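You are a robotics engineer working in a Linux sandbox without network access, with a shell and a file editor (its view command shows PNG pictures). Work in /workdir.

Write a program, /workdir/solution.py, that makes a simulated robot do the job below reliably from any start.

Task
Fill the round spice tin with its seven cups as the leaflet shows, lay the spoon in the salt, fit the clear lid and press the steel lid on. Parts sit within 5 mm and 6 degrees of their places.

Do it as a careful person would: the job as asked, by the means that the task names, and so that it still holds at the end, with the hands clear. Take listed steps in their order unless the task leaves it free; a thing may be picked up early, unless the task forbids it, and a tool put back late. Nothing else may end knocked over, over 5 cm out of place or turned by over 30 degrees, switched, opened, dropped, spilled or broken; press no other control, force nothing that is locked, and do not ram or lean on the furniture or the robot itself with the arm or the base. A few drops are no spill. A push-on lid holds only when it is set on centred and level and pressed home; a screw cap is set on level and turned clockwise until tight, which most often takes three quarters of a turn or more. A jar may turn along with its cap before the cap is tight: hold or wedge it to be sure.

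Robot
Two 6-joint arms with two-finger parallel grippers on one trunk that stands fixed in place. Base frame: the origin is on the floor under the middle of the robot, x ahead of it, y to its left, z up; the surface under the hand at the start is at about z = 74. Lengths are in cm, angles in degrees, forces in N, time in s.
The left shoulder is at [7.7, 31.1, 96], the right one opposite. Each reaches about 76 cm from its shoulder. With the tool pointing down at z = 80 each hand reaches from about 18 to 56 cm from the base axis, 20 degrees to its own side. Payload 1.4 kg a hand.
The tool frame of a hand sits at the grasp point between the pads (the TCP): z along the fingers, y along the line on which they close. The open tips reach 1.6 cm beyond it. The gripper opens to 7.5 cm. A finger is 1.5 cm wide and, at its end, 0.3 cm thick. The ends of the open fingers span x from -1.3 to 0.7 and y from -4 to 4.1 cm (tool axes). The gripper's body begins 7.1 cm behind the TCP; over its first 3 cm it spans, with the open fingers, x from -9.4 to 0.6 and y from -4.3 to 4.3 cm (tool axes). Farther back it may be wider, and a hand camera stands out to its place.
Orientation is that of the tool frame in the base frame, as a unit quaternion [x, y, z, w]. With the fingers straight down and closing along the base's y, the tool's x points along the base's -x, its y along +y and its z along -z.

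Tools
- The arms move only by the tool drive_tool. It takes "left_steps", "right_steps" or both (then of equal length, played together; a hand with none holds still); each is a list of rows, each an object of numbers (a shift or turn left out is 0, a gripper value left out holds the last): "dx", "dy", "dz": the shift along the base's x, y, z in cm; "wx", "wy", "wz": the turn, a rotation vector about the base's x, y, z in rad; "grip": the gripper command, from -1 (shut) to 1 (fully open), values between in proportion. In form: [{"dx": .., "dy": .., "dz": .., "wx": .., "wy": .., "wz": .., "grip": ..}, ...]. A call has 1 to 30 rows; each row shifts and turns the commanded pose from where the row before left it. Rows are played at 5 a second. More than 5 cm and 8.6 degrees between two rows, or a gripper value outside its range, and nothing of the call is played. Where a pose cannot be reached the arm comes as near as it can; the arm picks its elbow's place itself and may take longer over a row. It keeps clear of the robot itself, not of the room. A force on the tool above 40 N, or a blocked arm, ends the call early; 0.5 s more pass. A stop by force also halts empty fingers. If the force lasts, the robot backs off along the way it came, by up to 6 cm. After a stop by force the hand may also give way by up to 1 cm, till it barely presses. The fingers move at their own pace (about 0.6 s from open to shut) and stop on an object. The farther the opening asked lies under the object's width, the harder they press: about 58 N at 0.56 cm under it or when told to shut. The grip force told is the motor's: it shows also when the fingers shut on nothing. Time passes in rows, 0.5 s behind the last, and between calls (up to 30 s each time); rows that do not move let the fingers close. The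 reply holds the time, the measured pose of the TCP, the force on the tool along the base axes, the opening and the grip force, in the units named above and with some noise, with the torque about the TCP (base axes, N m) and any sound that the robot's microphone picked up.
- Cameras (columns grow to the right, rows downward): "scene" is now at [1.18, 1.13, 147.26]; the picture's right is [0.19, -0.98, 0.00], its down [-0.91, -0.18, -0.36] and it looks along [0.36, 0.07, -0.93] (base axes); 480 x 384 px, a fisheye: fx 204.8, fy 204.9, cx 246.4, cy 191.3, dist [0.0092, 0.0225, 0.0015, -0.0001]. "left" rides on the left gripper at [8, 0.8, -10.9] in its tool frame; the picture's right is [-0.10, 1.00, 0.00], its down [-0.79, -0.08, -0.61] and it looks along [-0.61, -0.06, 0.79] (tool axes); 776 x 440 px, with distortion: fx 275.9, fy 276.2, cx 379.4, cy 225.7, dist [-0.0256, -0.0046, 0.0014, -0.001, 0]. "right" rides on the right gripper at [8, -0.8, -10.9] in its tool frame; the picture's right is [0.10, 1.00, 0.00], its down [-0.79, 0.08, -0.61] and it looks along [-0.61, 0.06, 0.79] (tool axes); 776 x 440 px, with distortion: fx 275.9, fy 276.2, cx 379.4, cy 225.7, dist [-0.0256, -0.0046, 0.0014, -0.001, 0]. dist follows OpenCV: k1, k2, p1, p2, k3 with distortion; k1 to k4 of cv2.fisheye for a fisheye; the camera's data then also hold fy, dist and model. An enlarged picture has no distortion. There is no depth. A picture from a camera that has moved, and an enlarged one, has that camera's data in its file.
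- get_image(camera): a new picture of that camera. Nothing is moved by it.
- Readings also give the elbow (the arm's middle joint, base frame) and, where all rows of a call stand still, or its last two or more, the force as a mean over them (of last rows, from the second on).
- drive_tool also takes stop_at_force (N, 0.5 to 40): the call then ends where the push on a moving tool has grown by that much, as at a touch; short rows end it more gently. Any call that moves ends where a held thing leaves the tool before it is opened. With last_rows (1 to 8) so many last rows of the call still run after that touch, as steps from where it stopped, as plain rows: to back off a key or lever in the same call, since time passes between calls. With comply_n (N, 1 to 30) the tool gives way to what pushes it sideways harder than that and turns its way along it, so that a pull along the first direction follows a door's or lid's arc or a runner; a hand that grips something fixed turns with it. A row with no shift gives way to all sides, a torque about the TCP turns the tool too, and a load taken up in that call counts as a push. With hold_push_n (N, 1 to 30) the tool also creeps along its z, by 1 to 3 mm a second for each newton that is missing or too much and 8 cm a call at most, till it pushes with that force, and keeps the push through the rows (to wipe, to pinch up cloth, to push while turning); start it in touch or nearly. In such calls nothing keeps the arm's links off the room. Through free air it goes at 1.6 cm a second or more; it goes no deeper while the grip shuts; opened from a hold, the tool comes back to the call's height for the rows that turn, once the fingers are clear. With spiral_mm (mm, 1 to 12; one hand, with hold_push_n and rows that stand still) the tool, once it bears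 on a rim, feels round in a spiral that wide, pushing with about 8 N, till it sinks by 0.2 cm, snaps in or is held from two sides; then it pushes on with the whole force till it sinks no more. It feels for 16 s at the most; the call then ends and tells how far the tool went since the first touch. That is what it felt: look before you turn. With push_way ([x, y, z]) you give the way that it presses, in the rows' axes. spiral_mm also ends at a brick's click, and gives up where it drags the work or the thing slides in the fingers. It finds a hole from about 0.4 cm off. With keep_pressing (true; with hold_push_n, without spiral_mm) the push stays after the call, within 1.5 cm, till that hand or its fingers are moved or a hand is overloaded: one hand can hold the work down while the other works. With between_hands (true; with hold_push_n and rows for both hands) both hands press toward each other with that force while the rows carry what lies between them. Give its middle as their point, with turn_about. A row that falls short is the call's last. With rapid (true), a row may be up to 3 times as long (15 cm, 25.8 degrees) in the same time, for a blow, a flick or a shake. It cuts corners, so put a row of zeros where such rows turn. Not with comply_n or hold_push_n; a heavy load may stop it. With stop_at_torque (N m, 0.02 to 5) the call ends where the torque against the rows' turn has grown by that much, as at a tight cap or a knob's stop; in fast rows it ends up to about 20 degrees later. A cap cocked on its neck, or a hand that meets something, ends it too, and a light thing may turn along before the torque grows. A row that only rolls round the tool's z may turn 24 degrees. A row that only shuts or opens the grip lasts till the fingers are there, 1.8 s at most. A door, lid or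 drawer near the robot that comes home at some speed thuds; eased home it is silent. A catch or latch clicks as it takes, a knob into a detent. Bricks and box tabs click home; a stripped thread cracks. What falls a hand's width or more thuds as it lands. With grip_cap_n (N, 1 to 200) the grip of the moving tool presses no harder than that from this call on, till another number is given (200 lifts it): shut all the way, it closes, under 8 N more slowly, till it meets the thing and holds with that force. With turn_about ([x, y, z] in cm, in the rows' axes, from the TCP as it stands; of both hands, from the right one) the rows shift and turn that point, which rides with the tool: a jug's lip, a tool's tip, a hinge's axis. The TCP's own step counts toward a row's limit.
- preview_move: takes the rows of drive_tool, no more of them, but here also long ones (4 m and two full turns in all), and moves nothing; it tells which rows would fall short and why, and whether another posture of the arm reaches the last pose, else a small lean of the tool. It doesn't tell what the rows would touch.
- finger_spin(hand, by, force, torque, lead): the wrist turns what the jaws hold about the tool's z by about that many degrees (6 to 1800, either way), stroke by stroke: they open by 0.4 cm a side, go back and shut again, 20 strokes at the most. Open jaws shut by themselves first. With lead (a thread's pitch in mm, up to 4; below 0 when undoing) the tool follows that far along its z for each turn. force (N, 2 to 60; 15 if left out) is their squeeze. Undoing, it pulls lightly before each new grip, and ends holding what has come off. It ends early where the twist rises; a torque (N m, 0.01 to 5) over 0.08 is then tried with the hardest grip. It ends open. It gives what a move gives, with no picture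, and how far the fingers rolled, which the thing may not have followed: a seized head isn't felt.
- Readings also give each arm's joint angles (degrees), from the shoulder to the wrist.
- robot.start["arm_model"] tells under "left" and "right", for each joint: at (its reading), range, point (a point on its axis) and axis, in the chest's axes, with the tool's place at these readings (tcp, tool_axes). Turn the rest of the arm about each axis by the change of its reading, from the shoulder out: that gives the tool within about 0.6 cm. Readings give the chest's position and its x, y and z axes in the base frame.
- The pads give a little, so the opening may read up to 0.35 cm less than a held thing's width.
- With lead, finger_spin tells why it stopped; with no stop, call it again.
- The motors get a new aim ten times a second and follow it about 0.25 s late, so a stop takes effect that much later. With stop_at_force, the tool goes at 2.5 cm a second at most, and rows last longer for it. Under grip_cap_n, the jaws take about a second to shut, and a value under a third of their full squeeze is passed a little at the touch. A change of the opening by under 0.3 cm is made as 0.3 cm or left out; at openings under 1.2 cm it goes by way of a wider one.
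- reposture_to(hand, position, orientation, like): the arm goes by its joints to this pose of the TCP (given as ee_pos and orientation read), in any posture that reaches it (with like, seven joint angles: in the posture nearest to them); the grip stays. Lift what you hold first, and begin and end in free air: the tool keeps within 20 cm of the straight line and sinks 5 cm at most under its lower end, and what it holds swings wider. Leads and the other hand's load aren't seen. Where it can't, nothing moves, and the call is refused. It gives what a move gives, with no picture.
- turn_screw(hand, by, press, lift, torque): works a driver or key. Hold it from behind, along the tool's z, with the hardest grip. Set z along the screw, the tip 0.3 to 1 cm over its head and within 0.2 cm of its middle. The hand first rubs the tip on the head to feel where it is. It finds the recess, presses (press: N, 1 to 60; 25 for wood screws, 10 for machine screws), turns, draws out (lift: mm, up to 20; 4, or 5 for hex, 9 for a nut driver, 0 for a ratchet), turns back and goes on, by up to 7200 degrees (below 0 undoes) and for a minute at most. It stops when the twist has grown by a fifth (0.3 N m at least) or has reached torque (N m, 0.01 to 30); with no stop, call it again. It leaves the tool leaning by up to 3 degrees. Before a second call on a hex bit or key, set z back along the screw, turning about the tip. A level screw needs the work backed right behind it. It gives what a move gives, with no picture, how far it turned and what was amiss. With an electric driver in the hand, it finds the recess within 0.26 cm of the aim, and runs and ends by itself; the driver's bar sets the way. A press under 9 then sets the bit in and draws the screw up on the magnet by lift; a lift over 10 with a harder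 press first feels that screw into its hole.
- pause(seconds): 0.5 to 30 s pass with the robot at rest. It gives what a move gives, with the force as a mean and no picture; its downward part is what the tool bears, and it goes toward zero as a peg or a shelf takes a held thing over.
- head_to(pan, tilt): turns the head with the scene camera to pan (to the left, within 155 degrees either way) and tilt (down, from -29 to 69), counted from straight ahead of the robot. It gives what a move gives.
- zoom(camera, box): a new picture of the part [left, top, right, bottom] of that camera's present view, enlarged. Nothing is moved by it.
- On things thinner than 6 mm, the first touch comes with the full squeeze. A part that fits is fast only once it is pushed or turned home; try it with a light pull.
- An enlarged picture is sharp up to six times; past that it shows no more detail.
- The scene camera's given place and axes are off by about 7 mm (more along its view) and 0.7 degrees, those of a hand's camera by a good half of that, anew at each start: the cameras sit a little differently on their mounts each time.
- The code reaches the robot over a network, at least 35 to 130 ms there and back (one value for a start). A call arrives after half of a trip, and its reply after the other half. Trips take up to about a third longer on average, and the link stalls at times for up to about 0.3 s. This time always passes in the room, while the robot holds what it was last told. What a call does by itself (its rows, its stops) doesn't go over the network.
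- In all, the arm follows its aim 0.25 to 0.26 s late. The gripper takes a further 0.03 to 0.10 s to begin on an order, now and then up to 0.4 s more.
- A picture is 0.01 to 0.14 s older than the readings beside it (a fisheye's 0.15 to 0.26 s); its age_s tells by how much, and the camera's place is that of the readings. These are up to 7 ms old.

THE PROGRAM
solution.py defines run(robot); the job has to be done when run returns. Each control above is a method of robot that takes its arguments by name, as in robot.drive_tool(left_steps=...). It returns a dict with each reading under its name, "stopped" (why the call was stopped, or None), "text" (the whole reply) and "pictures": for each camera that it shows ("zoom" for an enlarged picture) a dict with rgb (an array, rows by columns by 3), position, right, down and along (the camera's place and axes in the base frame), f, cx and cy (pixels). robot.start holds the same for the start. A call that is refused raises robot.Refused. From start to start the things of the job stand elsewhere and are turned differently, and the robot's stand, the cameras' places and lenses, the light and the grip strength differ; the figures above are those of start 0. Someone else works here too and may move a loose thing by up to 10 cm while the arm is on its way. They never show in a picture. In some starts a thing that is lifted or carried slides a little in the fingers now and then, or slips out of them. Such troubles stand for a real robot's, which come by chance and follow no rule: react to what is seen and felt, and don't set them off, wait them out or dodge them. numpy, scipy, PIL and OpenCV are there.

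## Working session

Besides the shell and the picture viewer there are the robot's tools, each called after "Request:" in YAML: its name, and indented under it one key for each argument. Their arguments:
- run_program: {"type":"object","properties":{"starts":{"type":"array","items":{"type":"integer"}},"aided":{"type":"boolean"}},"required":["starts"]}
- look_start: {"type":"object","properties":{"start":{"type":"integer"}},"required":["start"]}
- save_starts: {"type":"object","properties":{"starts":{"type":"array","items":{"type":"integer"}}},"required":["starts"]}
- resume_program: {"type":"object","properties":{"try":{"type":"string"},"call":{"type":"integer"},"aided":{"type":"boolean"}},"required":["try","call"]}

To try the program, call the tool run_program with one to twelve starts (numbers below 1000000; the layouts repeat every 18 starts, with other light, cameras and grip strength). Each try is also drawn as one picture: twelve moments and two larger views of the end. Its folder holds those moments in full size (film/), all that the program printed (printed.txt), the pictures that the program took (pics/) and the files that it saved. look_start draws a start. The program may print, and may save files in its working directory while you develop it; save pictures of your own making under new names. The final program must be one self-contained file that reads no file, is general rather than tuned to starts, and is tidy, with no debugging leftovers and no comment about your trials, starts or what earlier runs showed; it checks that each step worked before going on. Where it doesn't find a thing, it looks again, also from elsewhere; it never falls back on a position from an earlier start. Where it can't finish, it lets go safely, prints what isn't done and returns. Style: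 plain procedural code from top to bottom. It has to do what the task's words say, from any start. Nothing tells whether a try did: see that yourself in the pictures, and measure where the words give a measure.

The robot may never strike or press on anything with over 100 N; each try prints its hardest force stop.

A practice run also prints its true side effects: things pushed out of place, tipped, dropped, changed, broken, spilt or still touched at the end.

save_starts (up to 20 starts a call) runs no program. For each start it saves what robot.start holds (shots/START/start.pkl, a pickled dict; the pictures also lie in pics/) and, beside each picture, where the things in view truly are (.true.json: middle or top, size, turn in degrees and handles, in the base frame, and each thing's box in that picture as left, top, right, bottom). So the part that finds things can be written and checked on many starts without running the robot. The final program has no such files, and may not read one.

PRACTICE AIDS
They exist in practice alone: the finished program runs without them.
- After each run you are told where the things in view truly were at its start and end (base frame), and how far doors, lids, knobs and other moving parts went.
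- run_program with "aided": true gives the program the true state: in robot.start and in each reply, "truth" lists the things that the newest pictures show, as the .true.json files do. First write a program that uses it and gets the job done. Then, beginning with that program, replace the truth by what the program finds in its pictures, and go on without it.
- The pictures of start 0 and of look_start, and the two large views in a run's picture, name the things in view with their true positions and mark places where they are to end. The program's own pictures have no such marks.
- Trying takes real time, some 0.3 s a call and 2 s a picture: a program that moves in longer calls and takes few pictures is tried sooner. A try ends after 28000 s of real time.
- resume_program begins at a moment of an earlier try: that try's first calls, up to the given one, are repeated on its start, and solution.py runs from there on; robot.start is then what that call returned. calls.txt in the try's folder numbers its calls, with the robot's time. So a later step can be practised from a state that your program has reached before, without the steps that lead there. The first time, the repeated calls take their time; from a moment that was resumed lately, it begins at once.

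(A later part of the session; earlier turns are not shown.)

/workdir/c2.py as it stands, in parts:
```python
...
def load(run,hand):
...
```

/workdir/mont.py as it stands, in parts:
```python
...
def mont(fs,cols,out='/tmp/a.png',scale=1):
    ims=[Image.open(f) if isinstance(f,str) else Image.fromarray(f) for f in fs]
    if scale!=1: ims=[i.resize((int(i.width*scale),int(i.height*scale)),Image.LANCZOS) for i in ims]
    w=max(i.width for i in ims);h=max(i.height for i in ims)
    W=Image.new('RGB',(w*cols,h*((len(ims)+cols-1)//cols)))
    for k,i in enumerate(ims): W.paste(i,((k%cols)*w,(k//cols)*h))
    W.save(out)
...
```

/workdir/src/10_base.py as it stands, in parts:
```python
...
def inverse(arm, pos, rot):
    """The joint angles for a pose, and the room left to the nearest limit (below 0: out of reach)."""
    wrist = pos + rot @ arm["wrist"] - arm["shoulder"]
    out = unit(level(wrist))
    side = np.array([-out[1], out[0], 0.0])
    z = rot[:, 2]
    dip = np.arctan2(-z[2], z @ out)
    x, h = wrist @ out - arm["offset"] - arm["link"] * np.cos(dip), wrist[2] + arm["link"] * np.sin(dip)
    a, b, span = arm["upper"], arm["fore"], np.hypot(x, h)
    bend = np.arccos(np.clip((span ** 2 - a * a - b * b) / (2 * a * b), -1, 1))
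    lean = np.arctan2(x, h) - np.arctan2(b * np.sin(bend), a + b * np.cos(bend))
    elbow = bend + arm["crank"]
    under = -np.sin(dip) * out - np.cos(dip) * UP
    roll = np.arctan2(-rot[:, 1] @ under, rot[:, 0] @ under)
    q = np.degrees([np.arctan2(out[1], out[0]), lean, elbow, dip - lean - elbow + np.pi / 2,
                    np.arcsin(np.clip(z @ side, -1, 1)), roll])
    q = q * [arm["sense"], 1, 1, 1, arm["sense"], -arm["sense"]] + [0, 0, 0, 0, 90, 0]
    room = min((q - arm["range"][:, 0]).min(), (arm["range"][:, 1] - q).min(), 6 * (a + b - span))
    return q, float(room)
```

```bash
cd /workdir && cat tab.py && python3 tab.py && cat mont.py && cat k2.py
```

```text
import json,pickle,sys
for s in range(18):
    T={}
    for c in ['scene','right','left']:
        for t in json.load(open(f'shots/{s}/pics/000_{c}.true.json'))['things']: T[t['name']]=t
    d=pickle.load(open(f'shots/{s}/start.pkl','rb'))
    print('---',s,d['left_ee_pos'],d['right_ee_pos'],d['head pan, tilt'],d['chest position'])
    for n,t in T.items(): print('  ',n.ljust(22),t['centre'],t['size'],t['yaw'],t['tilt'],t['foot_top_z'])
--- 0 [26.49, 46.31, 96.97] [31.29, -11.46, 97.11] [11.1, 68.8] [-0.02, -0.01, 96.01]
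   round spice tin        [43.5, -12.0, 77.4] [17.8, 17.8, 6.8] -90.0 0 [74.0, 80.8]
   salt cup               [27.2, 22.9, 76.8] [5.4, 5.4, 4.0] -97.0 0 [74.8, 78.8]
   turmeric cup           [37.8, 16.3, 76.8] [5.4, 5.4, 4.0] 177.0 0 [74.8, 78.8]
   chilli cup             [59.4, 26.2, 76.0] [5.4, 5.4, 4.0] -12.0 0 [74.0, 78.0]
   fennel cup             [49.0, 7.5, 76.8] [5.4, 5.4, 4.0] -90.0 0 [74.8, 78.8]
   mustard cup            [27.6, 31.8, 76.5] [5.4, 5.4, 4.0] 11.0 15 [73.8, 79.3]
   coriander cup          [49.8, 27.8, 76.8] [5.4, 5.4, 4.0] -106.0 0 [74.8, 78.8]
   cumin cup              [51.0, 17.7, 76.8] [5.4, 5.4, 4.0] 158.0 0 [74.8, 78.8]
   little spice spoon     [27.7, 3.9, 75.2] [4.4, 2.1, 0.9] 149.0 0 [74.8, 75.7]
   clear inner lid        [34.7, -56.6, 75.5] [16.9, 16.9, 2.1] 24.0 0 [74.5, 76.6]
   spice tin lid          [46.3, -33.1, 76.1] [18.5, 18.5, 3.1] 89.0 0 [74.5, 77.6]
   square beech board     [40.0, 16.5, 74.4] [28.0, 28.0, 0.8] -90.0 0 [74.0, 74.8]
   grey drying mat        [41.4, -41.5, 74.2] [37.0, 29.0, 0.5] -91.0 0 [74.0, 74.5]
   spice tin leaflet      [72.5, -15.3, 87.3] [42.0, 19.3, 26.5] -88.0 0 [74.0, 100.5]
--- 1 [25.93, 46.82, 102.33] [30.56, -13.22, 97.09] [-18.5, 53.5] [0.01, -0.02, 95.99]
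   round spice tin        [49.1, -12.8, 77.4] [17.8, 17.8, 6.8] -84.0 0 [74.0, 80.8]
   salt cup               [34.3, 18.3, 76.5] [5.4, 5.4, 4.0] -48.0 13 [73.7, 79.3]
   turmeric cup           [47.7, 31.9, 76.5] [5.4, 5.4, 4.0] 2.0 14 [73.9, 79.1]
   chilli cup             [66.3, 16.6, 76.4] [5.4, 5.4, 4.0] -93.0 11 [73.9, 78.9]
   fennel cup             [59.0, 7.5, 76.8] [5.4, 5.4, 4.0] -90.0 0 [74.8, 78.8]
   mustard cup            [57.6, 28.3, 76.8] [5.4, 5.4, 4.0] -30.0 0 [74.8, 78.8]
   coriander cup          [50.7, 19.7, 76.8] [5.4, 5.4, 4.0] 88.0 0 [74.8, 78.8]
   cumin cup              [59.0, 16.5, 76.8] [5.4, 5.4, 4.0] -90.0 0 [74.8, 78.8]
   little spice spoon     [40.2, 5.7, 75.2] [4.4, 2.1, 0.9] -105.0 0 [74.8, 75.7]
   clear inner lid        [47.0, -58.9, 75.5] [16.9, 16.9, 2.1] -140.0 0 [74.5, 76.6]
   spice tin lid          [53.8, -33.9, 76.1] [18.5, 18.5, 3.1] -179.0 0 [74.5, 77.6]
   square beech board     [50.0, 16.5, 74.4] [28.0, 28.0, 0.8] -90.0 0 [74.0, 74.8]
   grey drying mat        [52.9, -44.2, 74.2] [37.0, 29.0, 0.5] -92.0 0 [74.0, 74.5]
--- 2 [22.61, 49.72, 100.42] [28.82, -41.99, 96.8] [-17.4, 62.1] [0.02, -0.0, 96.01]
   round spice tin        [53.5, -2.0, 77.4] [17.8, 17.8, 6.8] -90.0 0 [74.0, 80.8]
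   salt cup               [50.0, 17.5, 76.8] [5.4, 5.4, 4.0] -90.0 0 [74.8, 78.8]
   turmeric cup           [41.0, 26.5, 76.8] [5.4, 5.4, 4.0] -90.0 0 [74.8, 78.8]
   chilli cup             [59.0, 35.5, 76.8] [5.4, 5.4, 4.0] -90.0 0 [74.8, 78.8]
   fennel cup             [59.0, 17.5, 76.8] [5.4, 5.4, 4.0] -90.0 0 [74.8, 78.8]
   mustard cup            [52.9, 43.3, 76.0] [5.4, 5.4, 4.0] -12.0 0 [74.0, 78.0]
   coriander cup          [41.3, 40.3, 76.8] [5.4, 5.4, 4.0] -9.0 0 [74.8, 78.8]
   cumin cup              [63.4, 27.3, 76.8] [5.4, 5.4, 4.0] -18.0 0 [74.8, 78.8]
   little spice spoon     [39.7, 12.4, 75.0] [4.4, 2.1, 0.9] 157.0 59 [73.5, 76.5]
   clear inner lid        [39.8, -49.3, 75.5] [16.9, 16.9, 2.1] 8.0 0 [74.5, 76.6]
   spice tin lid          [54.7, -24.9, 76.1] [18.5, 18.5, 3.1] 91.0 0 [74.5, 77.6]
   grey drying mat        [50.1, -33.4, 74.2] [37.0, 29.0, 0.5] -89.0 0 [74.0, 74.5]
   square beech board     [50.0, 26.5, 74.4] [28.0, 28.0, 0.8] -90.0 0 [74.0, 74.8]
--- 3 [31.33, 30.27, 100.29] [29.91, -40.11, 96.76] [-0.2, 43.1] [-0.01, 0.0, 96.0]
   round spice tin        [43.5, -2.0, 77.4] [17.8, 17.8, 6.8] -90.0 0 [74.0, 80.8]
   salt cup               [40.0, 17.5, 76.8] [5.4, 5.4, 4.0] -90.0 0 [74.8, 78.8]
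   turmeric cup           [29.5, 27.7, 76.8] [5.4, 5.4, 4.0] 2.0 0 [74.8, 78.8]
   chilli cup             [58.4, 36.9, 76.0] [5.4, 5.4, 4.0] -141.0 0 [74.0, 78.0]
   fennel cup             [49.0, 17.5, 76.8] [5.4, 5.4, 4.0] -90.0 0 [74.8, 78.8]
   mustard cup            [37.0, 41.7, 76.5] [5.4, 5.4, 4.0] 172.0 16 [73.8, 79.3]
   coriander cup          [27.6, 42.9, 76.4] [5.4, 5.4, 4.0] -69.0 11 [73.8, 79.0]
   cumin cup              [58.4, 24.2, 76.0] [5.4, 5.4, 4.0] 138.0 0 [74.0, 78.0]
   little spice spoon     [34.4, 17.5, 75.2] [4.4, 2.1, 0.9] -90.0 0 [74.8, 75.7]
   clear inner lid        [37.0, -45.9, 75.5] [16.9, 16.9, 2.1] 67.0 0 [74.5, 76.6]
   spice tin lid          [42.9, -24.3, 76.1] [18.5, 18.5, 3.1] 86.0 0 [74.5, 77.6]
   grey drying mat        [37.6, -32.5, 74.2] [37.0, 29.0, 0.5] -94.0 0 [74.0, 74.5]
   square beech board     [40.0, 26.5, 74.4] [28.0, 28.0, 0.8] -90.0 0 [74.0, 74.8]
--- 4 [24.13, 48.39, 97.04] [27.82, -43.79, 96.72] [2.8, 68.8] [0.0, 0.02, 96.0]
   round spice tin        [43.5, -7.0, 77.4] [17.8, 17.8, 6.8] -90.0 0 [74.0, 80.8]
   salt cup               [25.2, 21.7, 76.6] [5.4, 5.4, 4.0] 74.0 19 [73.6, 79.7]
   turmeric cup           [49.9, 37.2, 76.5] [5.4, 5.4, 4.0] -21.0 13 [73.7, 79.2]
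   chilli cup             [56.2, 28.6, 76.4] [5.4, 5.4, 4.0] -114.0 11 [73.8, 79.1]
   fennel cup             [49.0, 12.5, 76.8] [5.4, 5.4, 4.0] -90.0 0 [74.8, 78.8]
   mustard cup            [30.2, 32.1, 76.8] [5.4, 5.4, 4.0] -147.0 0 [74.8, 78.8]
   coriander cup          [38.8, 21.2, 76.8] [5.4, 5.4, 4.0] 44.0 0 [74.8, 78.8]
   cumin cup              [57.4, 14.9, 76.0] [5.4, 5.4, 4.0] -79.0 0 [74.0, 78.0]
   little spice spoon     [30.2, 6.4, 75.0] [4.4, 2.1, 0.9] -117.0 14 [73.9, 76.0]
   clear inner lid        [30.8, -51.6, 75.5] [16.9, 16.9, 2.1] 17.0 0 [74.5, 76.6]
   spice tin lid          [44.8, -28.9, 76.1] [18.5, 18.5, 3.1] 94.0 0 [74.5, 77.6]
   grey drying mat        [40.7, -37.8, 74.2] [37.0, 29.0, 0.5] -86.0 0 [74.0, 74.5]
   square beech board     [40.0, 21.5, 74.4] [28.0, 28.0, 0.8] -90.0 0 [74.0, 74.8]
--- 5 [26.42, 46.04, 96.92] [34.53, -19.16, 97.09] [-11.4, 47.9] [-0.0, -0.0, 96.01]
   round spice tin        [51.3, -13.3, 77.4] [17.8, 17.8, 6.8] -85.0 0 [74.0, 80.8]
   salt cup               [39.3, 0.8, 76.5] [5.4, 5.4, 4.0] 168.0 13 [73.8, 79.1]
   turmeric cup           [38.3, 19.4, 76.8] [5.4, 5.4, 4.0] 0.0 0 [74.8, 78.8]
   chilli cup             [65.1, 26.8, 76.6] [5.4, 5.4, 4.0] -36.0 17 [73.6, 79.6]
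   fennel cup             [59.0, 7.5, 76.8] [5.4, 5.4, 4.0] -90.0 0 [74.8, 78.8]
   mustard cup            [39.8, 29.1, 76.8] [5.4, 5.4, 4.0] 52.0 0 [74.8, 78.8]
   coriander cup          [49.7, 20.9, 76.8] [5.4, 5.4, 4.0] 39.0 0 [74.8, 78.8]
   cumin cup              [66.2, 16.0, 76.4] [5.4, 5.4, 4.0] 127.0 11 [73.7, 79.1]
   little spice spoon     [50.5, 9.7, 75.2] [4.4, 2.1, 0.9] -30.0 0 [74.8, 75.7]
   clear inner lid        [52.4, -57.7, 75.5] [16.9, 16.9, 2.1] -178.0 0 [74.5, 76.6]
   spice tin lid          [57.1, -37.8, 76.1] [18.5, 18.5, 3.1] 81.0 0 [74.5, 77.6]
   grey drying mat        [51.0, -45.4, 74.2] [37.0, 29.0, 0.5] -99.0 0 [74.0, 74.5]
   square beech board     [50.0, 16.5, 74.4] [28.0, 28.0, 0.8] -90.0 0 [74.0, 74.8]
--- 6 [29.4, 41.12, 98.91] [29.24, -26.46, 100.68] [1.0, 52.8] [-0.01, -0.01, 96.01]
   round spice tin        [51.7, -24.2, 77.4] [17.8, 17.8, 6.8] -88.0 0 [74.0, 80.8]
   salt cup               [50.0, -2.5, 76.8] [5.4, 5.4, 4.0] -90.0 0 [74.8, 78.8]
   turmeric cup           [41.0, 6.5, 76.8] [5.4, 5.4, 4.0] -90.0 0 [74.8, 78.8]
   chilli cup             [68.3, 16.8, 76.0] [5.4, 5.4, 4.0] -66.0 0 [74.0, 78.0]
   fennel cup             [59.0, -2.5, 76.8] [5.4, 5.4, 4.0] -90.0 0 [74.8, 78.8]
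   mustard cup            [58.5, 4.7, 76.8] [5.4, 5.4, 4.0] -100.0 0 [74.8, 78.8]
   coriander cup          [51.9, 12.9, 76.8] [5.4, 5.4, 4.0] -103.0 0 [74.8, 78.8]
   cumin cup              [68.9, 7.4, 76.0] [5.4, 5.4, 4.0] 161.0 0 [74.0, 78.0]
   little spice spoon     [44.4, -8.1, 74.7] [4.4, 2.1, 0.9] -1.0 55 [73.5, 76.0]
   clear inner lid        [50.5, -69.1, 75.5] [16.9, 16.9, 2.1] 147.0 0 [74.5, 76.6]
   spice tin lid          [56.0, -46.8, 76.1] [18.5, 18.5, 3.1] 178.0 0 [74.5, 77.6]
--- 7 [29.17, 41.75, 99.03] [22.25, -50.01, 102.22] [-27.6, 58.7] [0.0, 0.01, 96.0]
   round spice tin        [50.5, -23.7, 77.4] [17.8, 17.8, 6.8] -90.0 0 [74.0, 80.8]
   salt cup               [49.9, -0.5, 76.8] [5.4, 5.4, 4.0] -90.0 0 [74.8, 78.8]
   turmeric cup           [38.6, 10.7, 76.8] [5.4, 5.4, 4.0] -172.0 0 [74.8, 78.8]
   chilli cup             [70.3, 12.7, 76.0] [5.4, 5.4, 4.0] -151.0 0 [74.0, 78.0]
   fennel cup             [63.2, 1.5, 76.8] [5.4, 5.4, 4.0] -180.0 0 [74.8, 78.8]
   mustard cup            [38.2, 21.1, 76.8] [5.4, 5.4, 4.0] -169.0 0 [74.8, 78.8]
   coriander cup          [50.4, 13.0, 76.8] [5.4, 5.4, 4.0] -56.0 0 [74.8, 78.8]
   cumin cup              [58.9, 8.4, 76.8] [5.4, 5.4, 4.0] -90.0 0 [74.8, 78.8]
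   little spice spoon     [43.1, -4.7, 75.2] [4.4, 2.1, 0.9] -128.0 0 [74.8, 75.7]
   clear inner lid        [42.0, -71.8, 75.5] [16.9, 16.9, 2.1] 174.0 0 [74.5, 76.6]
   spice tin lid          [53.1, -49.2, 76.1] [18.5, 18.5, 3.1] 21.0 0 [74.5, 77.6]
   grey drying mat        [52.5, -56.7, 74.2] [37.0, 29.0, 0.5] -92.0 0 [74.0, 74.5]
--- 8 [24.55, 47.66, 102.74] [31.81, -9.85, 97.07] [-20.6, 42.9] [-0.0, 0.0, 96.0]
   round spice tin        [42.0, -10.3, 77.4] [17.8, 17.8, 6.8] -91.0 0 [74.0, 80.8]
   salt cup               [40.0, 12.5, 76.8] [5.4, 5.4, 4.0] -90.0 0 [74.8, 78.8]
   turmeric cup           [28.5, 21.2, 76.8] [5.4, 5.4, 4.0] 93.0 0 [74.8, 78.8]
   chilli cup             [58.6, 21.7, 76.0] [5.4, 5.4, 4.0] -122.0 0 [74.0, 78.0]
   fennel cup             [49.0, 12.5, 76.8] [5.4, 5.4, 4.0] -90.0 0 [74.8, 78.8]
   mustard cup            [37.6, 22.9, 76.8] [5.4, 5.4, 4.0] 61.0 0 [74.8, 78.8]
   coriander cup          [46.5, 30.6, 76.8] [5.4, 5.4, 4.0] -142.0 0 [74.8, 78.8]
   cumin cup              [49.0, 21.5, 76.8] [5.4, 5.4, 4.0] -90.0 0 [74.8, 78.8]
   little spice spoon     [30.2, 11.2, 75.2] [4.4, 2.1, 0.9] -76.0 0 [74.8, 75.7]
   clear inner lid        [30.6, -53.3, 75.5] [16.9, 16.9, 2.1] 88.0 0 [74.5, 76.6]
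   spice tin lid          [45.9, -32.3, 76.1] [18.5, 18.5, 3.1] 92.0 0 [74.5, 77.6]
   square beech board     [40.0, 21.5, 74.4] [28.0, 28.0, 0.8] -90.0 0 [74.0, 74.8]
   grey drying mat        [41.4, -40.9, 74.2] [37.0, 29.0, 0.5] -88.0 0 [74.0, 74.5]
   spice tin leaflet      [74.0, -9.1, 87.3] [42.0, 19.3, 26.5] -99.0 0 [74.0, 100.5]
--- 9 [33.7, 20.58, 97.11] [31.41, -11.23, 97.08] [22.3, 63.0] [-0.01, -0.02, 96.0]
   round spice tin        [48.5, -7.0, 77.4] [17.8, 17.8, 6.8] -90.0 0 [74.0, 80.8]
   salt cup               [40.9, 6.8, 76.7] [5.4, 5.4, 4.0] -108.0 20 [73.6, 79.7]
   turmeric cup           [36.0, 21.5, 76.8] [5.4, 5.4, 4.0] -90.0 0 [74.8, 78.8]
   chilli cup             [54.2, 27.2, 76.8] [5.4, 5.4, 4.0] -143.0 0 [74.8, 78.8]
   fennel cup             [61.6, 14.1, 76.3] [5.4, 5.4, 4.0] 88.0 9 [73.9, 78.7]
   mustard cup            [33.2, 37.5, 76.4] [5.4, 5.4, 4.0] -119.0 12 [73.7, 79.1]
   coriander cup          [51.1, 37.5, 76.4] [5.4, 5.4, 4.0] 55.0 12 [73.7, 79.1]
   cumin cup              [64.9, 25.6, 76.0] [5.4, 5.4, 4.0] -87.0 0 [74.0, 78.0]
   little spice spoon     [31.0, 15.2, 74.9] [4.4, 2.1, 0.9] 48.0 31 [73.5, 76.3]
   clear inner lid        [40.9, -55.5, 75.5] [16.9, 16.9, 2.1] -106.0 0 [74.5, 76.6]
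   spice tin lid          [43.2, -30.8, 76.1] [18.5, 18.5, 3.1] -147.0 0 [74.5, 77.6]
   square beech board     [45.0, 21.5, 74.4] [28.0, 28.0, 0.8] -90.0 0 [74.0, 74.8]
   grey drying mat        [45.0, -38.1, 74.2] [37.0, 29.0, 0.5] -90.0 0 [74.0, 74.5]
--- 10 [27.38, 44.47, 97.01] [34.5, -19.13, 97.09] [-7.9, 68.8] [0.01, 0.01, 96.0]
   round spice tin        [35.4, -14.4, 77.4] [17.8, 17.8, 6.8] -83.0 0 [74.0, 80.8]
   salt cup               [32.6, 1.7, 76.6] [5.4, 5.4, 4.0] -6.0 20 [73.8, 79.5]
   turmeric cup           [23.1, 15.4, 76.8] [5.4, 5.4, 4.0] 154.0 0 [74.8, 78.8]
   chilli cup             [44.0, 25.5, 76.8] [5.4, 5.4, 4.0] -90.0 0 [74.8, 78.8]
   fennel cup             [44.0, 7.5, 76.8] [5.4, 5.4, 4.0] -90.0 0 [74.8, 78.8]
   mustard cup            [25.4, 29.8, 76.8] [5.4, 5.4, 4.0] -132.0 0 [74.8, 78.8]
   coriander cup          [34.1, 23.0, 76.8] [5.4, 5.4, 4.0] 93.0 0 [74.8, 78.8]
   cumin cup              [44.0, 16.5, 76.8] [5.4, 5.4, 4.0] -90.0 0 [74.8, 78.8]
   little spice spoon     [20.1, 3.9, 75.0] [4.4, 2.1, 0.9] 152.0 15 [73.9, 76.1]
   clear inner lid        [28.6, -58.4, 75.5] [16.9, 16.9, 2.1] 85.0 0 [74.5, 76.6]
   spice tin lid          [41.6, -40.2, 76.1] [18.5, 18.5, 3.1] 82.0 0 [74.5, 77.6]
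   grey drying mat        [35.7, -48.0, 74.2] [37.0, 29.0, 0.5] -98.0 0 [74.0, 74.5]
   spice tin leaflet      [69.3, -15.4, 87.3] [42.0, 19.3, 26.5] -96.0 0 [74.0, 100.5]
   square beech board     [35.0, 16.5, 74.4] [28.0, 28.0, 0.8] -90.0 0 [74.0, 74.8]
--- 11 [28.83, 16.77, 101.24] [31.08, -11.48, 97.06] [-13.1, 62.5] [0.0, 0.01, 95.99]
   round spice tin        [42.2, -7.8, 77.4] [17.8, 17.8, 6.8] -90.0 0 [74.0, 80.8]
   salt cup               [45.1, 13.9, 76.8] [5.4, 5.4, 4.0] 178.0 0 [74.8, 78.8]
   turmeric cup           [30.4, 37.0, 76.5] [5.4, 5.4, 4.0] 118.0 14 [73.7, 79.3]
   chilli cup             [55.4, 28.9, 76.5] [5.4, 5.4, 4.0] 22.0 14 [73.7, 79.3]
   fennel cup             [59.2, 17.0, 76.0] [5.4, 5.4, 4.0] -157.0 0 [74.0, 78.0]
   mustard cup            [44.2, 38.4, 76.0] [5.4, 5.4, 4.0] 91.0 0 [74.0, 78.0]
   coriander cup          [31.3, 20.5, 76.8] [5.4, 5.4, 4.0] -26.0 0 [74.8, 78.8]
   cumin cup              [49.0, 21.5, 76.8] [5.4, 5.4, 4.0] -90.0 0 [74.8, 78.8]
   little spice spoon     [32.8, 11.5, 75.2] [4.4, 2.1, 0.9] -128.0 0 [74.8, 75.7]
   clear inner lid        [41.3, -52.6, 75.5] [16.9, 16.9, 2.1] 168.0 0 [74.5, 76.6]
   spice tin lid          [46.3, -30.6, 76.1] [18.5, 18.5, 3.1] 93.0 0 [74.5, 77.6]
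   square beech board     [40.0, 21.5, 74.4] [28.0, 28.0, 0.8] -90.0 0 [74.0, 74.8]
   grey drying mat        [42.0, -39.3, 74.2] [37.0, 29.0, 0.5] -87.0 0 [74.0, 74.5]
   spice tin leaflet      [71.9, -12.4, 87.3] [42.0, 19.3, 26.5] -94.0 0 [74.0, 100.5]
--- 12 [30.04, 39.36, 96.97] [35.02, -31.91, 97.08] [-17.4, 61.3] [-0.02, -0.01, 96.01]
   round spice tin        [37.9, -24.8, 77.4] [17.8, 17.8, 6.8] -89.0 0 [74.0, 80.8]
   salt cup               [35.0, -2.5, 76.8] [5.4, 5.4, 4.0] -90.0 0 [74.8, 78.8]
   turmeric cup           [27.9, 5.0, 76.8] [5.4, 5.4, 4.0] 104.0 0 [74.8, 78.8]
   chilli cup             [44.0, 15.5, 76.8] [5.4, 5.4, 4.0] -90.0 0 [74.8, 78.8]
   fennel cup             [44.0, -2.5, 76.8] [5.4, 5.4, 4.0] -90.0 0 [74.8, 78.8]
   mustard cup            [27.4, 16.0, 76.8] [5.4, 5.4, 4.0] -94.0 0 [74.8, 78.8]
   coriander cup          [35.9, 22.4, 76.4] [5.4, 5.4, 4.0] -13.0 12 [73.8, 79.1]
   cumin cup              [48.7, 7.0, 76.8] [5.4, 5.4, 4.0] -34.0 0 [74.8, 78.8]
   little spice spoon     [21.7, -8.1, 74.5] [4.4, 2.1, 0.9] 162.0 0 [74.0, 74.9]
   clear inner lid        [36.4, -68.9, 75.5] [16.9, 16.9, 2.1] -113.0 0 [74.5, 76.6]
   spice tin lid          [42.0, -46.5, 76.1] [18.5, 18.5, 3.1] 90.0 0 [74.5, 77.6]
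   grey drying mat        [37.2, -55.0, 74.2] [37.0, 29.0, 0.5] -90.0 0 [74.0, 74.5]
   spice tin leaflet      [69.3, -25.3, 87.3] [42.0, 19.3, 26.5] -83.0 0 [74.0, 100.5]
   square beech board     [35.0, 6.5, 74.4] [28.0, 28.0, 0.8] -90.0 0 [74.0, 74.8]
--- 13 [34.87, 19.09, 97.06] [30.7, -12.84, 100.05] [10.8, 68.8] [-0.01, -0.0, 96.0]
   round spice tin        [53.5, -12.0, 77.4] [17.8, 17.8, 6.8] -90.0 0 [74.0, 80.8]
   salt cup               [57.2, 10.1, 76.8] [5.4, 5.4, 4.0] -67.0 0 [74.8, 78.8]
   turmeric cup           [45.0, 15.7, 76.8] [5.4, 5.4, 4.0] -110.0 0 [74.8, 78.8]
   chilli cup             [58.7, 21.1, 76.8] [5.4, 5.4, 4.0] 94.0 0 [74.8, 78.8]
   fennel cup             [66.6, 14.2, 76.3] [5.4, 5.4, 4.0] -4.0 9 [73.9, 78.8]
   mustard cup            [38.7, 24.7, 76.8] [5.4, 5.4, 4.0] 64.0 0 [74.8, 78.8]
   coriander cup          [49.5, 32.6, 76.4] [5.4, 5.4, 4.0] 10.0 11 [73.8, 79.0]
   cumin cup              [69.8, 24.5, 76.0] [5.4, 5.4, 4.0] -133.0 0 [74.0, 78.0]
   little spice spoon     [41.0, 2.3, 74.8] [4.4, 2.1, 0.9] 41.0 12 [73.9, 75.7]
   clear inner lid        [41.5, -59.7, 75.5] [16.9, 16.9, 2.1] -74.0 0 [74.5, 76.6]
   spice tin lid          [54.0, -32.4, 76.1] [18.5, 18.5, 3.1] -91.0 0 [74.5, 77.6]
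   square beech board     [50.0, 16.5, 74.4] [28.0, 28.0, 0.8] -90.0 0 [74.0, 74.8]
--- 14 [26.77, 45.81, 97.01] [25.33, -10.3, 100.96] [-14.1, 42.1] [-0.0, -0.01, 96.0]
   round spice tin        [48.5, -12.0, 77.4] [17.8, 17.8, 6.8] -90.0 0 [74.0, 80.8]
   salt cup               [45.0, 7.5, 76.8] [5.4, 5.4, 4.0] -90.0 0 [74.8, 78.8]
   turmeric cup           [44.0, 14.9, 76.8] [5.4, 5.4, 4.0] -15.0 0 [74.8, 78.8]
   chilli cup             [64.4, 12.3, 76.0] [5.4, 5.4, 4.0] 76.0 0 [74.0, 78.0]
   fennel cup             [54.0, 7.5, 76.8] [5.4, 5.4, 4.0] -90.0 0 [74.8, 78.8]
   mustard cup            [38.4, 31.2, 76.7] [5.4, 5.4, 4.0] 94.0 20 [73.8, 79.5]
   coriander cup          [48.0, 27.4, 76.8] [5.4, 5.4, 4.0] -22.0 0 [74.8, 78.8]
   cumin cup              [61.2, 26.1, 76.4] [5.4, 5.4, 4.0] -12.0 11 [73.8, 79.0]
   little spice spoon     [34.7, 0.2, 74.4] [4.4, 2.1, 0.9] -91.0 0 [74.0, 74.9]
   clear inner lid        [38.6, -61.5, 75.5] [16.9, 16.9, 2.1] -74.0 0 [74.5, 76.6]
   spice tin lid          [36.8, -36.4, 76.1] [18.5, 18.5, 3.1] 37.0 0 [74.5, 77.6]
   square beech board     [45.0, 16.5, 74.4] [28.0, 28.0, 0.8] -90.0 0 [74.0, 74.8]
--- 15 [24.55, 48.71, 97.0] [27.7, -44.09, 96.97] [15.9, 55.8] [-0.01, 0.01, 96.02]
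   round spice tin        [50.5, -8.3, 77.4] [17.8, 17.8, 6.8] -94.0 0 [74.0, 80.8]
   salt cup               [46.1, 10.5, 76.8] [5.4, 5.4, 4.0] 111.0 0 [74.8, 78.8]
   turmeric cup           [44.2, 24.3, 76.8] [5.4, 5.4, 4.0] -60.0 0 [74.8, 78.8]
   chilli cup             [59.0, 30.5, 76.8] [5.4, 5.4, 4.0] -90.0 0 [74.8, 78.8]
   fennel cup             [59.0, 12.5, 76.8] [5.4, 5.4, 4.0] -90.0 0 [74.8, 78.8]
   mustard cup            [38.3, 33.8, 76.8] [5.4, 5.4, 4.0] 51.0 0 [74.8, 78.8]
   coriander cup          [50.6, 34.2, 76.8] [5.4, 5.4, 4.0] 77.0 0 [74.8, 78.8]
   cumin cup              [67.2, 21.3, 76.0] [5.4, 5.4, 4.0] 179.0 0 [74.0, 78.0]
   little spice spoon     [35.6, 11.6, 74.8] [4.4, 2.1, 0.9] -64.0 13 [73.8, 75.8]
   clear inner lid        [50.3, -55.6, 75.5] [16.9, 16.9, 2.1] -148.0 0 [74.5, 76.6]
   spice tin lid          [56.3, -30.9, 76.1] [18.5, 18.5, 3.1] 88.0 0 [74.5, 77.6]
   grey drying mat        [51.2, -39.2, 74.2] [37.0, 29.0, 0.5] -92.0 0 [74.0, 74.5]
   square beech board     [50.0, 21.5, 74.4] [28.0, 28.0, 0.8] -90.0 0 [74.0, 74.8]
--- 16 [35.15, 27.41, 96.99] [28.59, -42.11, 96.92] [-25.4, 51.8] [0.0, -0.01, 96.0]
   round spice tin        [43.5, -2.0, 77.4] [17.8, 17.8, 6.8] -90.0 0 [74.0, 80.8]
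   salt cup               [40.0, 17.5, 76.8] [5.4, 5.4, 4.0] -90.0 0 [74.8, 78.8]
   turmeric cup           [31.0, 26.5, 76.8] [5.4, 5.4, 4.0] -90.0 0 [74.8, 78.8]
   chilli cup             [58.2, 33.4, 76.0] [5.4, 5.4, 4.0] -98.0 0 [74.0, 78.0]
   fennel cup             [49.0, 17.5, 76.8] [5.4, 5.4, 4.0] -90.0 0 [74.8, 78.8]
   mustard cup            [52.0, 42.1, 76.5] [5.4, 5.4, 4.0] 122.0 14 [73.7, 79.3]
   coriander cup          [41.5, 25.6, 76.8] [5.4, 5.4, 4.0] 87.0 0 [74.8, 78.8]
   cumin cup              [56.7, 24.4, 76.0] [5.4, 5.4, 4.0] -158.0 0 [74.0, 78.0]
   little spice spoon     [34.1, 14.2, 75.2] [4.4, 2.1, 0.9] 76.0 0 [74.8, 75.7]
   clear inner lid        [34.2, -47.6, 75.5] [16.9, 16.9, 2.1] 66.0 0 [74.5, 76.6]
   spice tin lid          [44.5, -24.3, 76.1] [18.5, 18.5, 3.1] 88.0 0 [74.5, 77.6]
   square beech board     [40.0, 26.5, 74.4] [28.0, 28.0, 0.8] -90.0 0 [74.0, 74.8]
   grey drying mat        [39.4, -32.6, 74.2] [37.0, 29.0, 0.5] -92.0 0 [74.0, 74.5]
--- 17 [27.52, 44.4, 101.67] [36.29, -20.84, 97.06] [2.7, 68.8] [-0.01, 0.0, 96.01]
   round spice tin        [48.5, -17.0, 77.4] [17.8, 17.8, 6.8] -90.0 0 [74.0, 80.8]
   salt cup               [45.1, 5.3, 76.8] [5.4, 5.4, 4.0] -92.0 0 [74.8, 78.8]
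   turmeric cup           [36.0, 19.9, 76.8] [5.4, 5.4, 4.0] -125.0 0 [74.8, 78.8]
   chilli cup             [62.3, 12.6, 76.0] [5.4, 5.4, 4.0] -126.0 0 [74.0, 78.0]
   fennel cup             [54.1, 5.1, 76.8] [5.4, 5.4, 4.0] -92.0 0 [74.8, 78.8]
   mustard cup            [38.8, 28.2, 76.8] [5.4, 5.4, 4.0] -53.0 0 [74.8, 78.8]
   coriander cup          [46.2, 15.5, 76.8] [5.4, 5.4, 4.0] -70.0 0 [74.8, 78.8]
   cumin cup              [54.3, 14.1, 76.8] [5.4, 5.4, 4.0] -92.0 0 [74.8, 78.8]
   little spice spoon     [31.3, 2.4, 75.2] [4.4, 2.1, 0.9] -124.0 0 [74.8, 75.7]
   clear inner lid        [43.5, -64.2, 75.5] [16.9, 16.9, 2.1] 134.0 0 [74.5, 76.6]
   spice tin lid          [46.0, -37.8, 76.1] [18.5, 18.5, 3.1] 175.0 0 [74.5, 77.6]
   grey drying mat        [47.7, -46.8, 74.2] [37.0, 29.0, 0.5] -88.0 0 [74.0, 74.5]
   square beech board     [45.3, 14.3, 74.4] [28.0, 28.0, 0.8] -92.0 0 [74.0, 74.8]
   spice tin leaflet      [78.9, -17.0, 87.3] [42.0, 19.3, 26.5] -85.0 0 [74.0, 100.5]
import sys
from PIL import Image
def mont(fs,cols,out='/tmp/a.png',scale=1):
    ims=[Image.open(f) if isinstance(f,str) else Image.fromarray(f) for f in fs]
    if scale!=1: ims=[i.resize((int(i.width*scale),int(i.height*scale)),Image.LANCZOS) for i in ims]
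    w=max(i.width for i in ims);h=max(i.height for i in ims)
    W=Image.new('RGB',(w*cols,h*((len(ims)+cols-1)//cols)))
    for k,i in enumerate(ims): W.paste(i,((k%cols)*w,(k//cols)*h))
    W.save(out)
if __name__=='__main__': mont(sys.argv[3:],int(sys.argv[1]),scale=float(sys.argv[2]))
exec(open('src/10_base.py').read())
import pickle
np.set_printoptions(precision=2,suppress=True,linewidth=200)
d=pickle.load(open('shots/3/start.pkl','rb'))
for h in HANDS:
    arm=read_arm(d['arm_model'][h],np.array(d['chest position']))
    print({k:v for k,v in arm.items() if k not in('at','range','point','axis','rot')})
    for q in ([20,30,80,40,70,50],[-30,50,50,70,120,-100]):
        p,R,_=forward(arm,q); print(q,inverse(arm,p,R))
```

View /workdir/start0/pics/000_scene.png

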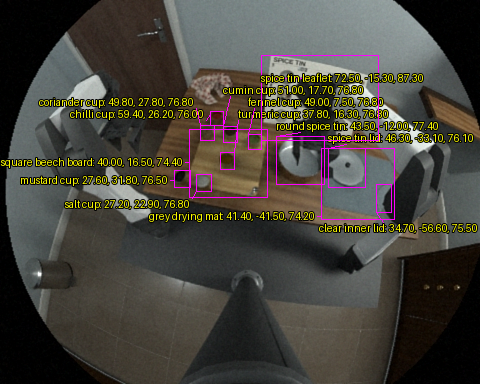

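```bash
cd /workdir && sed -i 's/arm\["sense"\], -arm\["sense"\]\] + /-arm["sense"], arm["sense"]] + /' src/10_base.py && python3 k2.py && cat e4.py && python3 -c "
import pickle,numpy as np
from mont import mont
s,D=pickle.load(open('runs/008_start9/data.pkl','rb'))
print(s['arm_model']['left']['range'])
mont([t['rgb'] for t in D['tiles']],4,scale=0.8)
"
```

```text
{'tcp': array([ 31.33,  30.24, 100.29]), 'shoulder': array([ 5.99, 30.  , 96.  ]), 'offset': np.float64(2.000024996061885), 'upper': 26.40332365441897, 'fore': 25.22296770802358, 'crank': np.float64(0.23979206445218001), 'link': np.float64(7.392422016988995), 'wrist': array([ -4.4 ,  -0.  , -16.64]), 'sense': np.float64(-1.0)}
[20, 30, 80, 40, 70, 50] (array([20.  , 29.99, 80.01, 40.  , 70.  , 50.  ]), 48.00143705631664)
[-30, 50, 50, 70, 120, -100] (array([-29.99,  50.03,  49.96,  70.02, 120.  , -99.99]), 15.333521123544628)
{'tcp': array([ 29.89, -40.12,  96.78]), 'shoulder': array([  5.99, -30.  ,  96.  ]), 'offset': np.float64(2.001919649010686), 'upper': 26.395473096726263, 'fore': 25.225655591084266, 'crank': np.float64(0.2402883136415993), 'link': np.float64(7.3979790957500455), 'wrist': array([ -4.4 ,  -0.  , -16.63]), 'sense': np.float64(1.0)}
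[20, 30, 80, 40, 70, 50] (array([19.99, 30.  , 80.01, 40.01, 70.  , 49.99]), 47.993689606488395)
[-30, 50, 50, 70, 120, -100] (array([ -30.01,   50.  ,   50.  ,   70.01,  120.  , -100.01]), 15.343449991150393)
def run(robot):
    D={}
    r=robot.head_to(pan=-3,tilt=56)
    arms={h:Arm(robot.start['arm_model'][h]) for h in ('left','right')}
    for h,s in (('left',1),('right',-1)):
        r=jmove(robot,h,arms[h],np.array([14,s*52,97.]),tool(s*70,0),r)
    g=robot.get_image(camera='scene'); pic=g['pictures']['scene']; D['scene']=pic
    T={t['name']:t for t in g['truth']}; D['truth']=T
    D['tiles']=[zoom_at(robot,'scene',pic,[x,y,77],hf) for x,hf in ((31,56),(59,46)) for y in (36,6,-24,-56)]
    D['wide']=zoom_at(robot,'scene',pic,[42,5,77],100)
    for n in ('spice tin leaflet','little spice spoon','round spice tin','clear inner lid','spice tin lid'):
        if n in T: D[n]=zoom_at(robot,'scene',pic,T[n]['centre'],36 if 'leaf' in n else 30)
    D['hand']=[]
    for h,n,views in (('left','little spice spoon',((-30,10,11),(-110,0,7))),('right','clear inner lid',((-20,22,10),)),('right','spice tin lid',((0,20,10),)),('right','round spice tin',((20,20,13),))):
        for psi,th,up in views:
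            R=tool(psi,th); P=np.array(T[n]['centre'])+[0,0,up]
            r=jmove(robot,h,arms[h],P+[0,0,7],R,r); r=move(robot,h,P,R,r)
            hp=robot.get_image(camera=h)['pictures'][h]
            D['hand'].append((h,n,r,zoom_at(robot,h,hp,T[n]['centre'],60 if 'spoon' in n else 150),zoom_at(robot,h,hp,P+R@[0,0,1],60)))
            r=move(robot,h,P+[0,0,7],R,r)
        if h=='left': r=jmove(robot,h,arms[h],np.array([14,52,97.]),tool(70,0),r)
    if 'spice tin leaflet' in T:
        L=T['spice tin leaflet']; c=np.array(L['centre']); a=np.radians(L['yaw']); u=np.array([np.cos(a),np.sin(a),0])
        r=jmove(robot,'right',arms['right'],c+[-16,0,12],tool(np.degrees(a)+90,50),r)
        pic=robot.get_image(camera='right')['pictures']['right']
        D['leaf']=[zoom_at(robot,'right',pic,c+[-2,0,-1],h) for h in (130,45)]
    pickle.dump((robot.start,D),open('data.pkl','wb'))
[[-148.0, 173.0], [-88.0, 118.0], [0.0, 0.0], [2.0, 175.0], [-88.0, 88.0], [2.0, 178.0], [-118.0, 118.0]]
```

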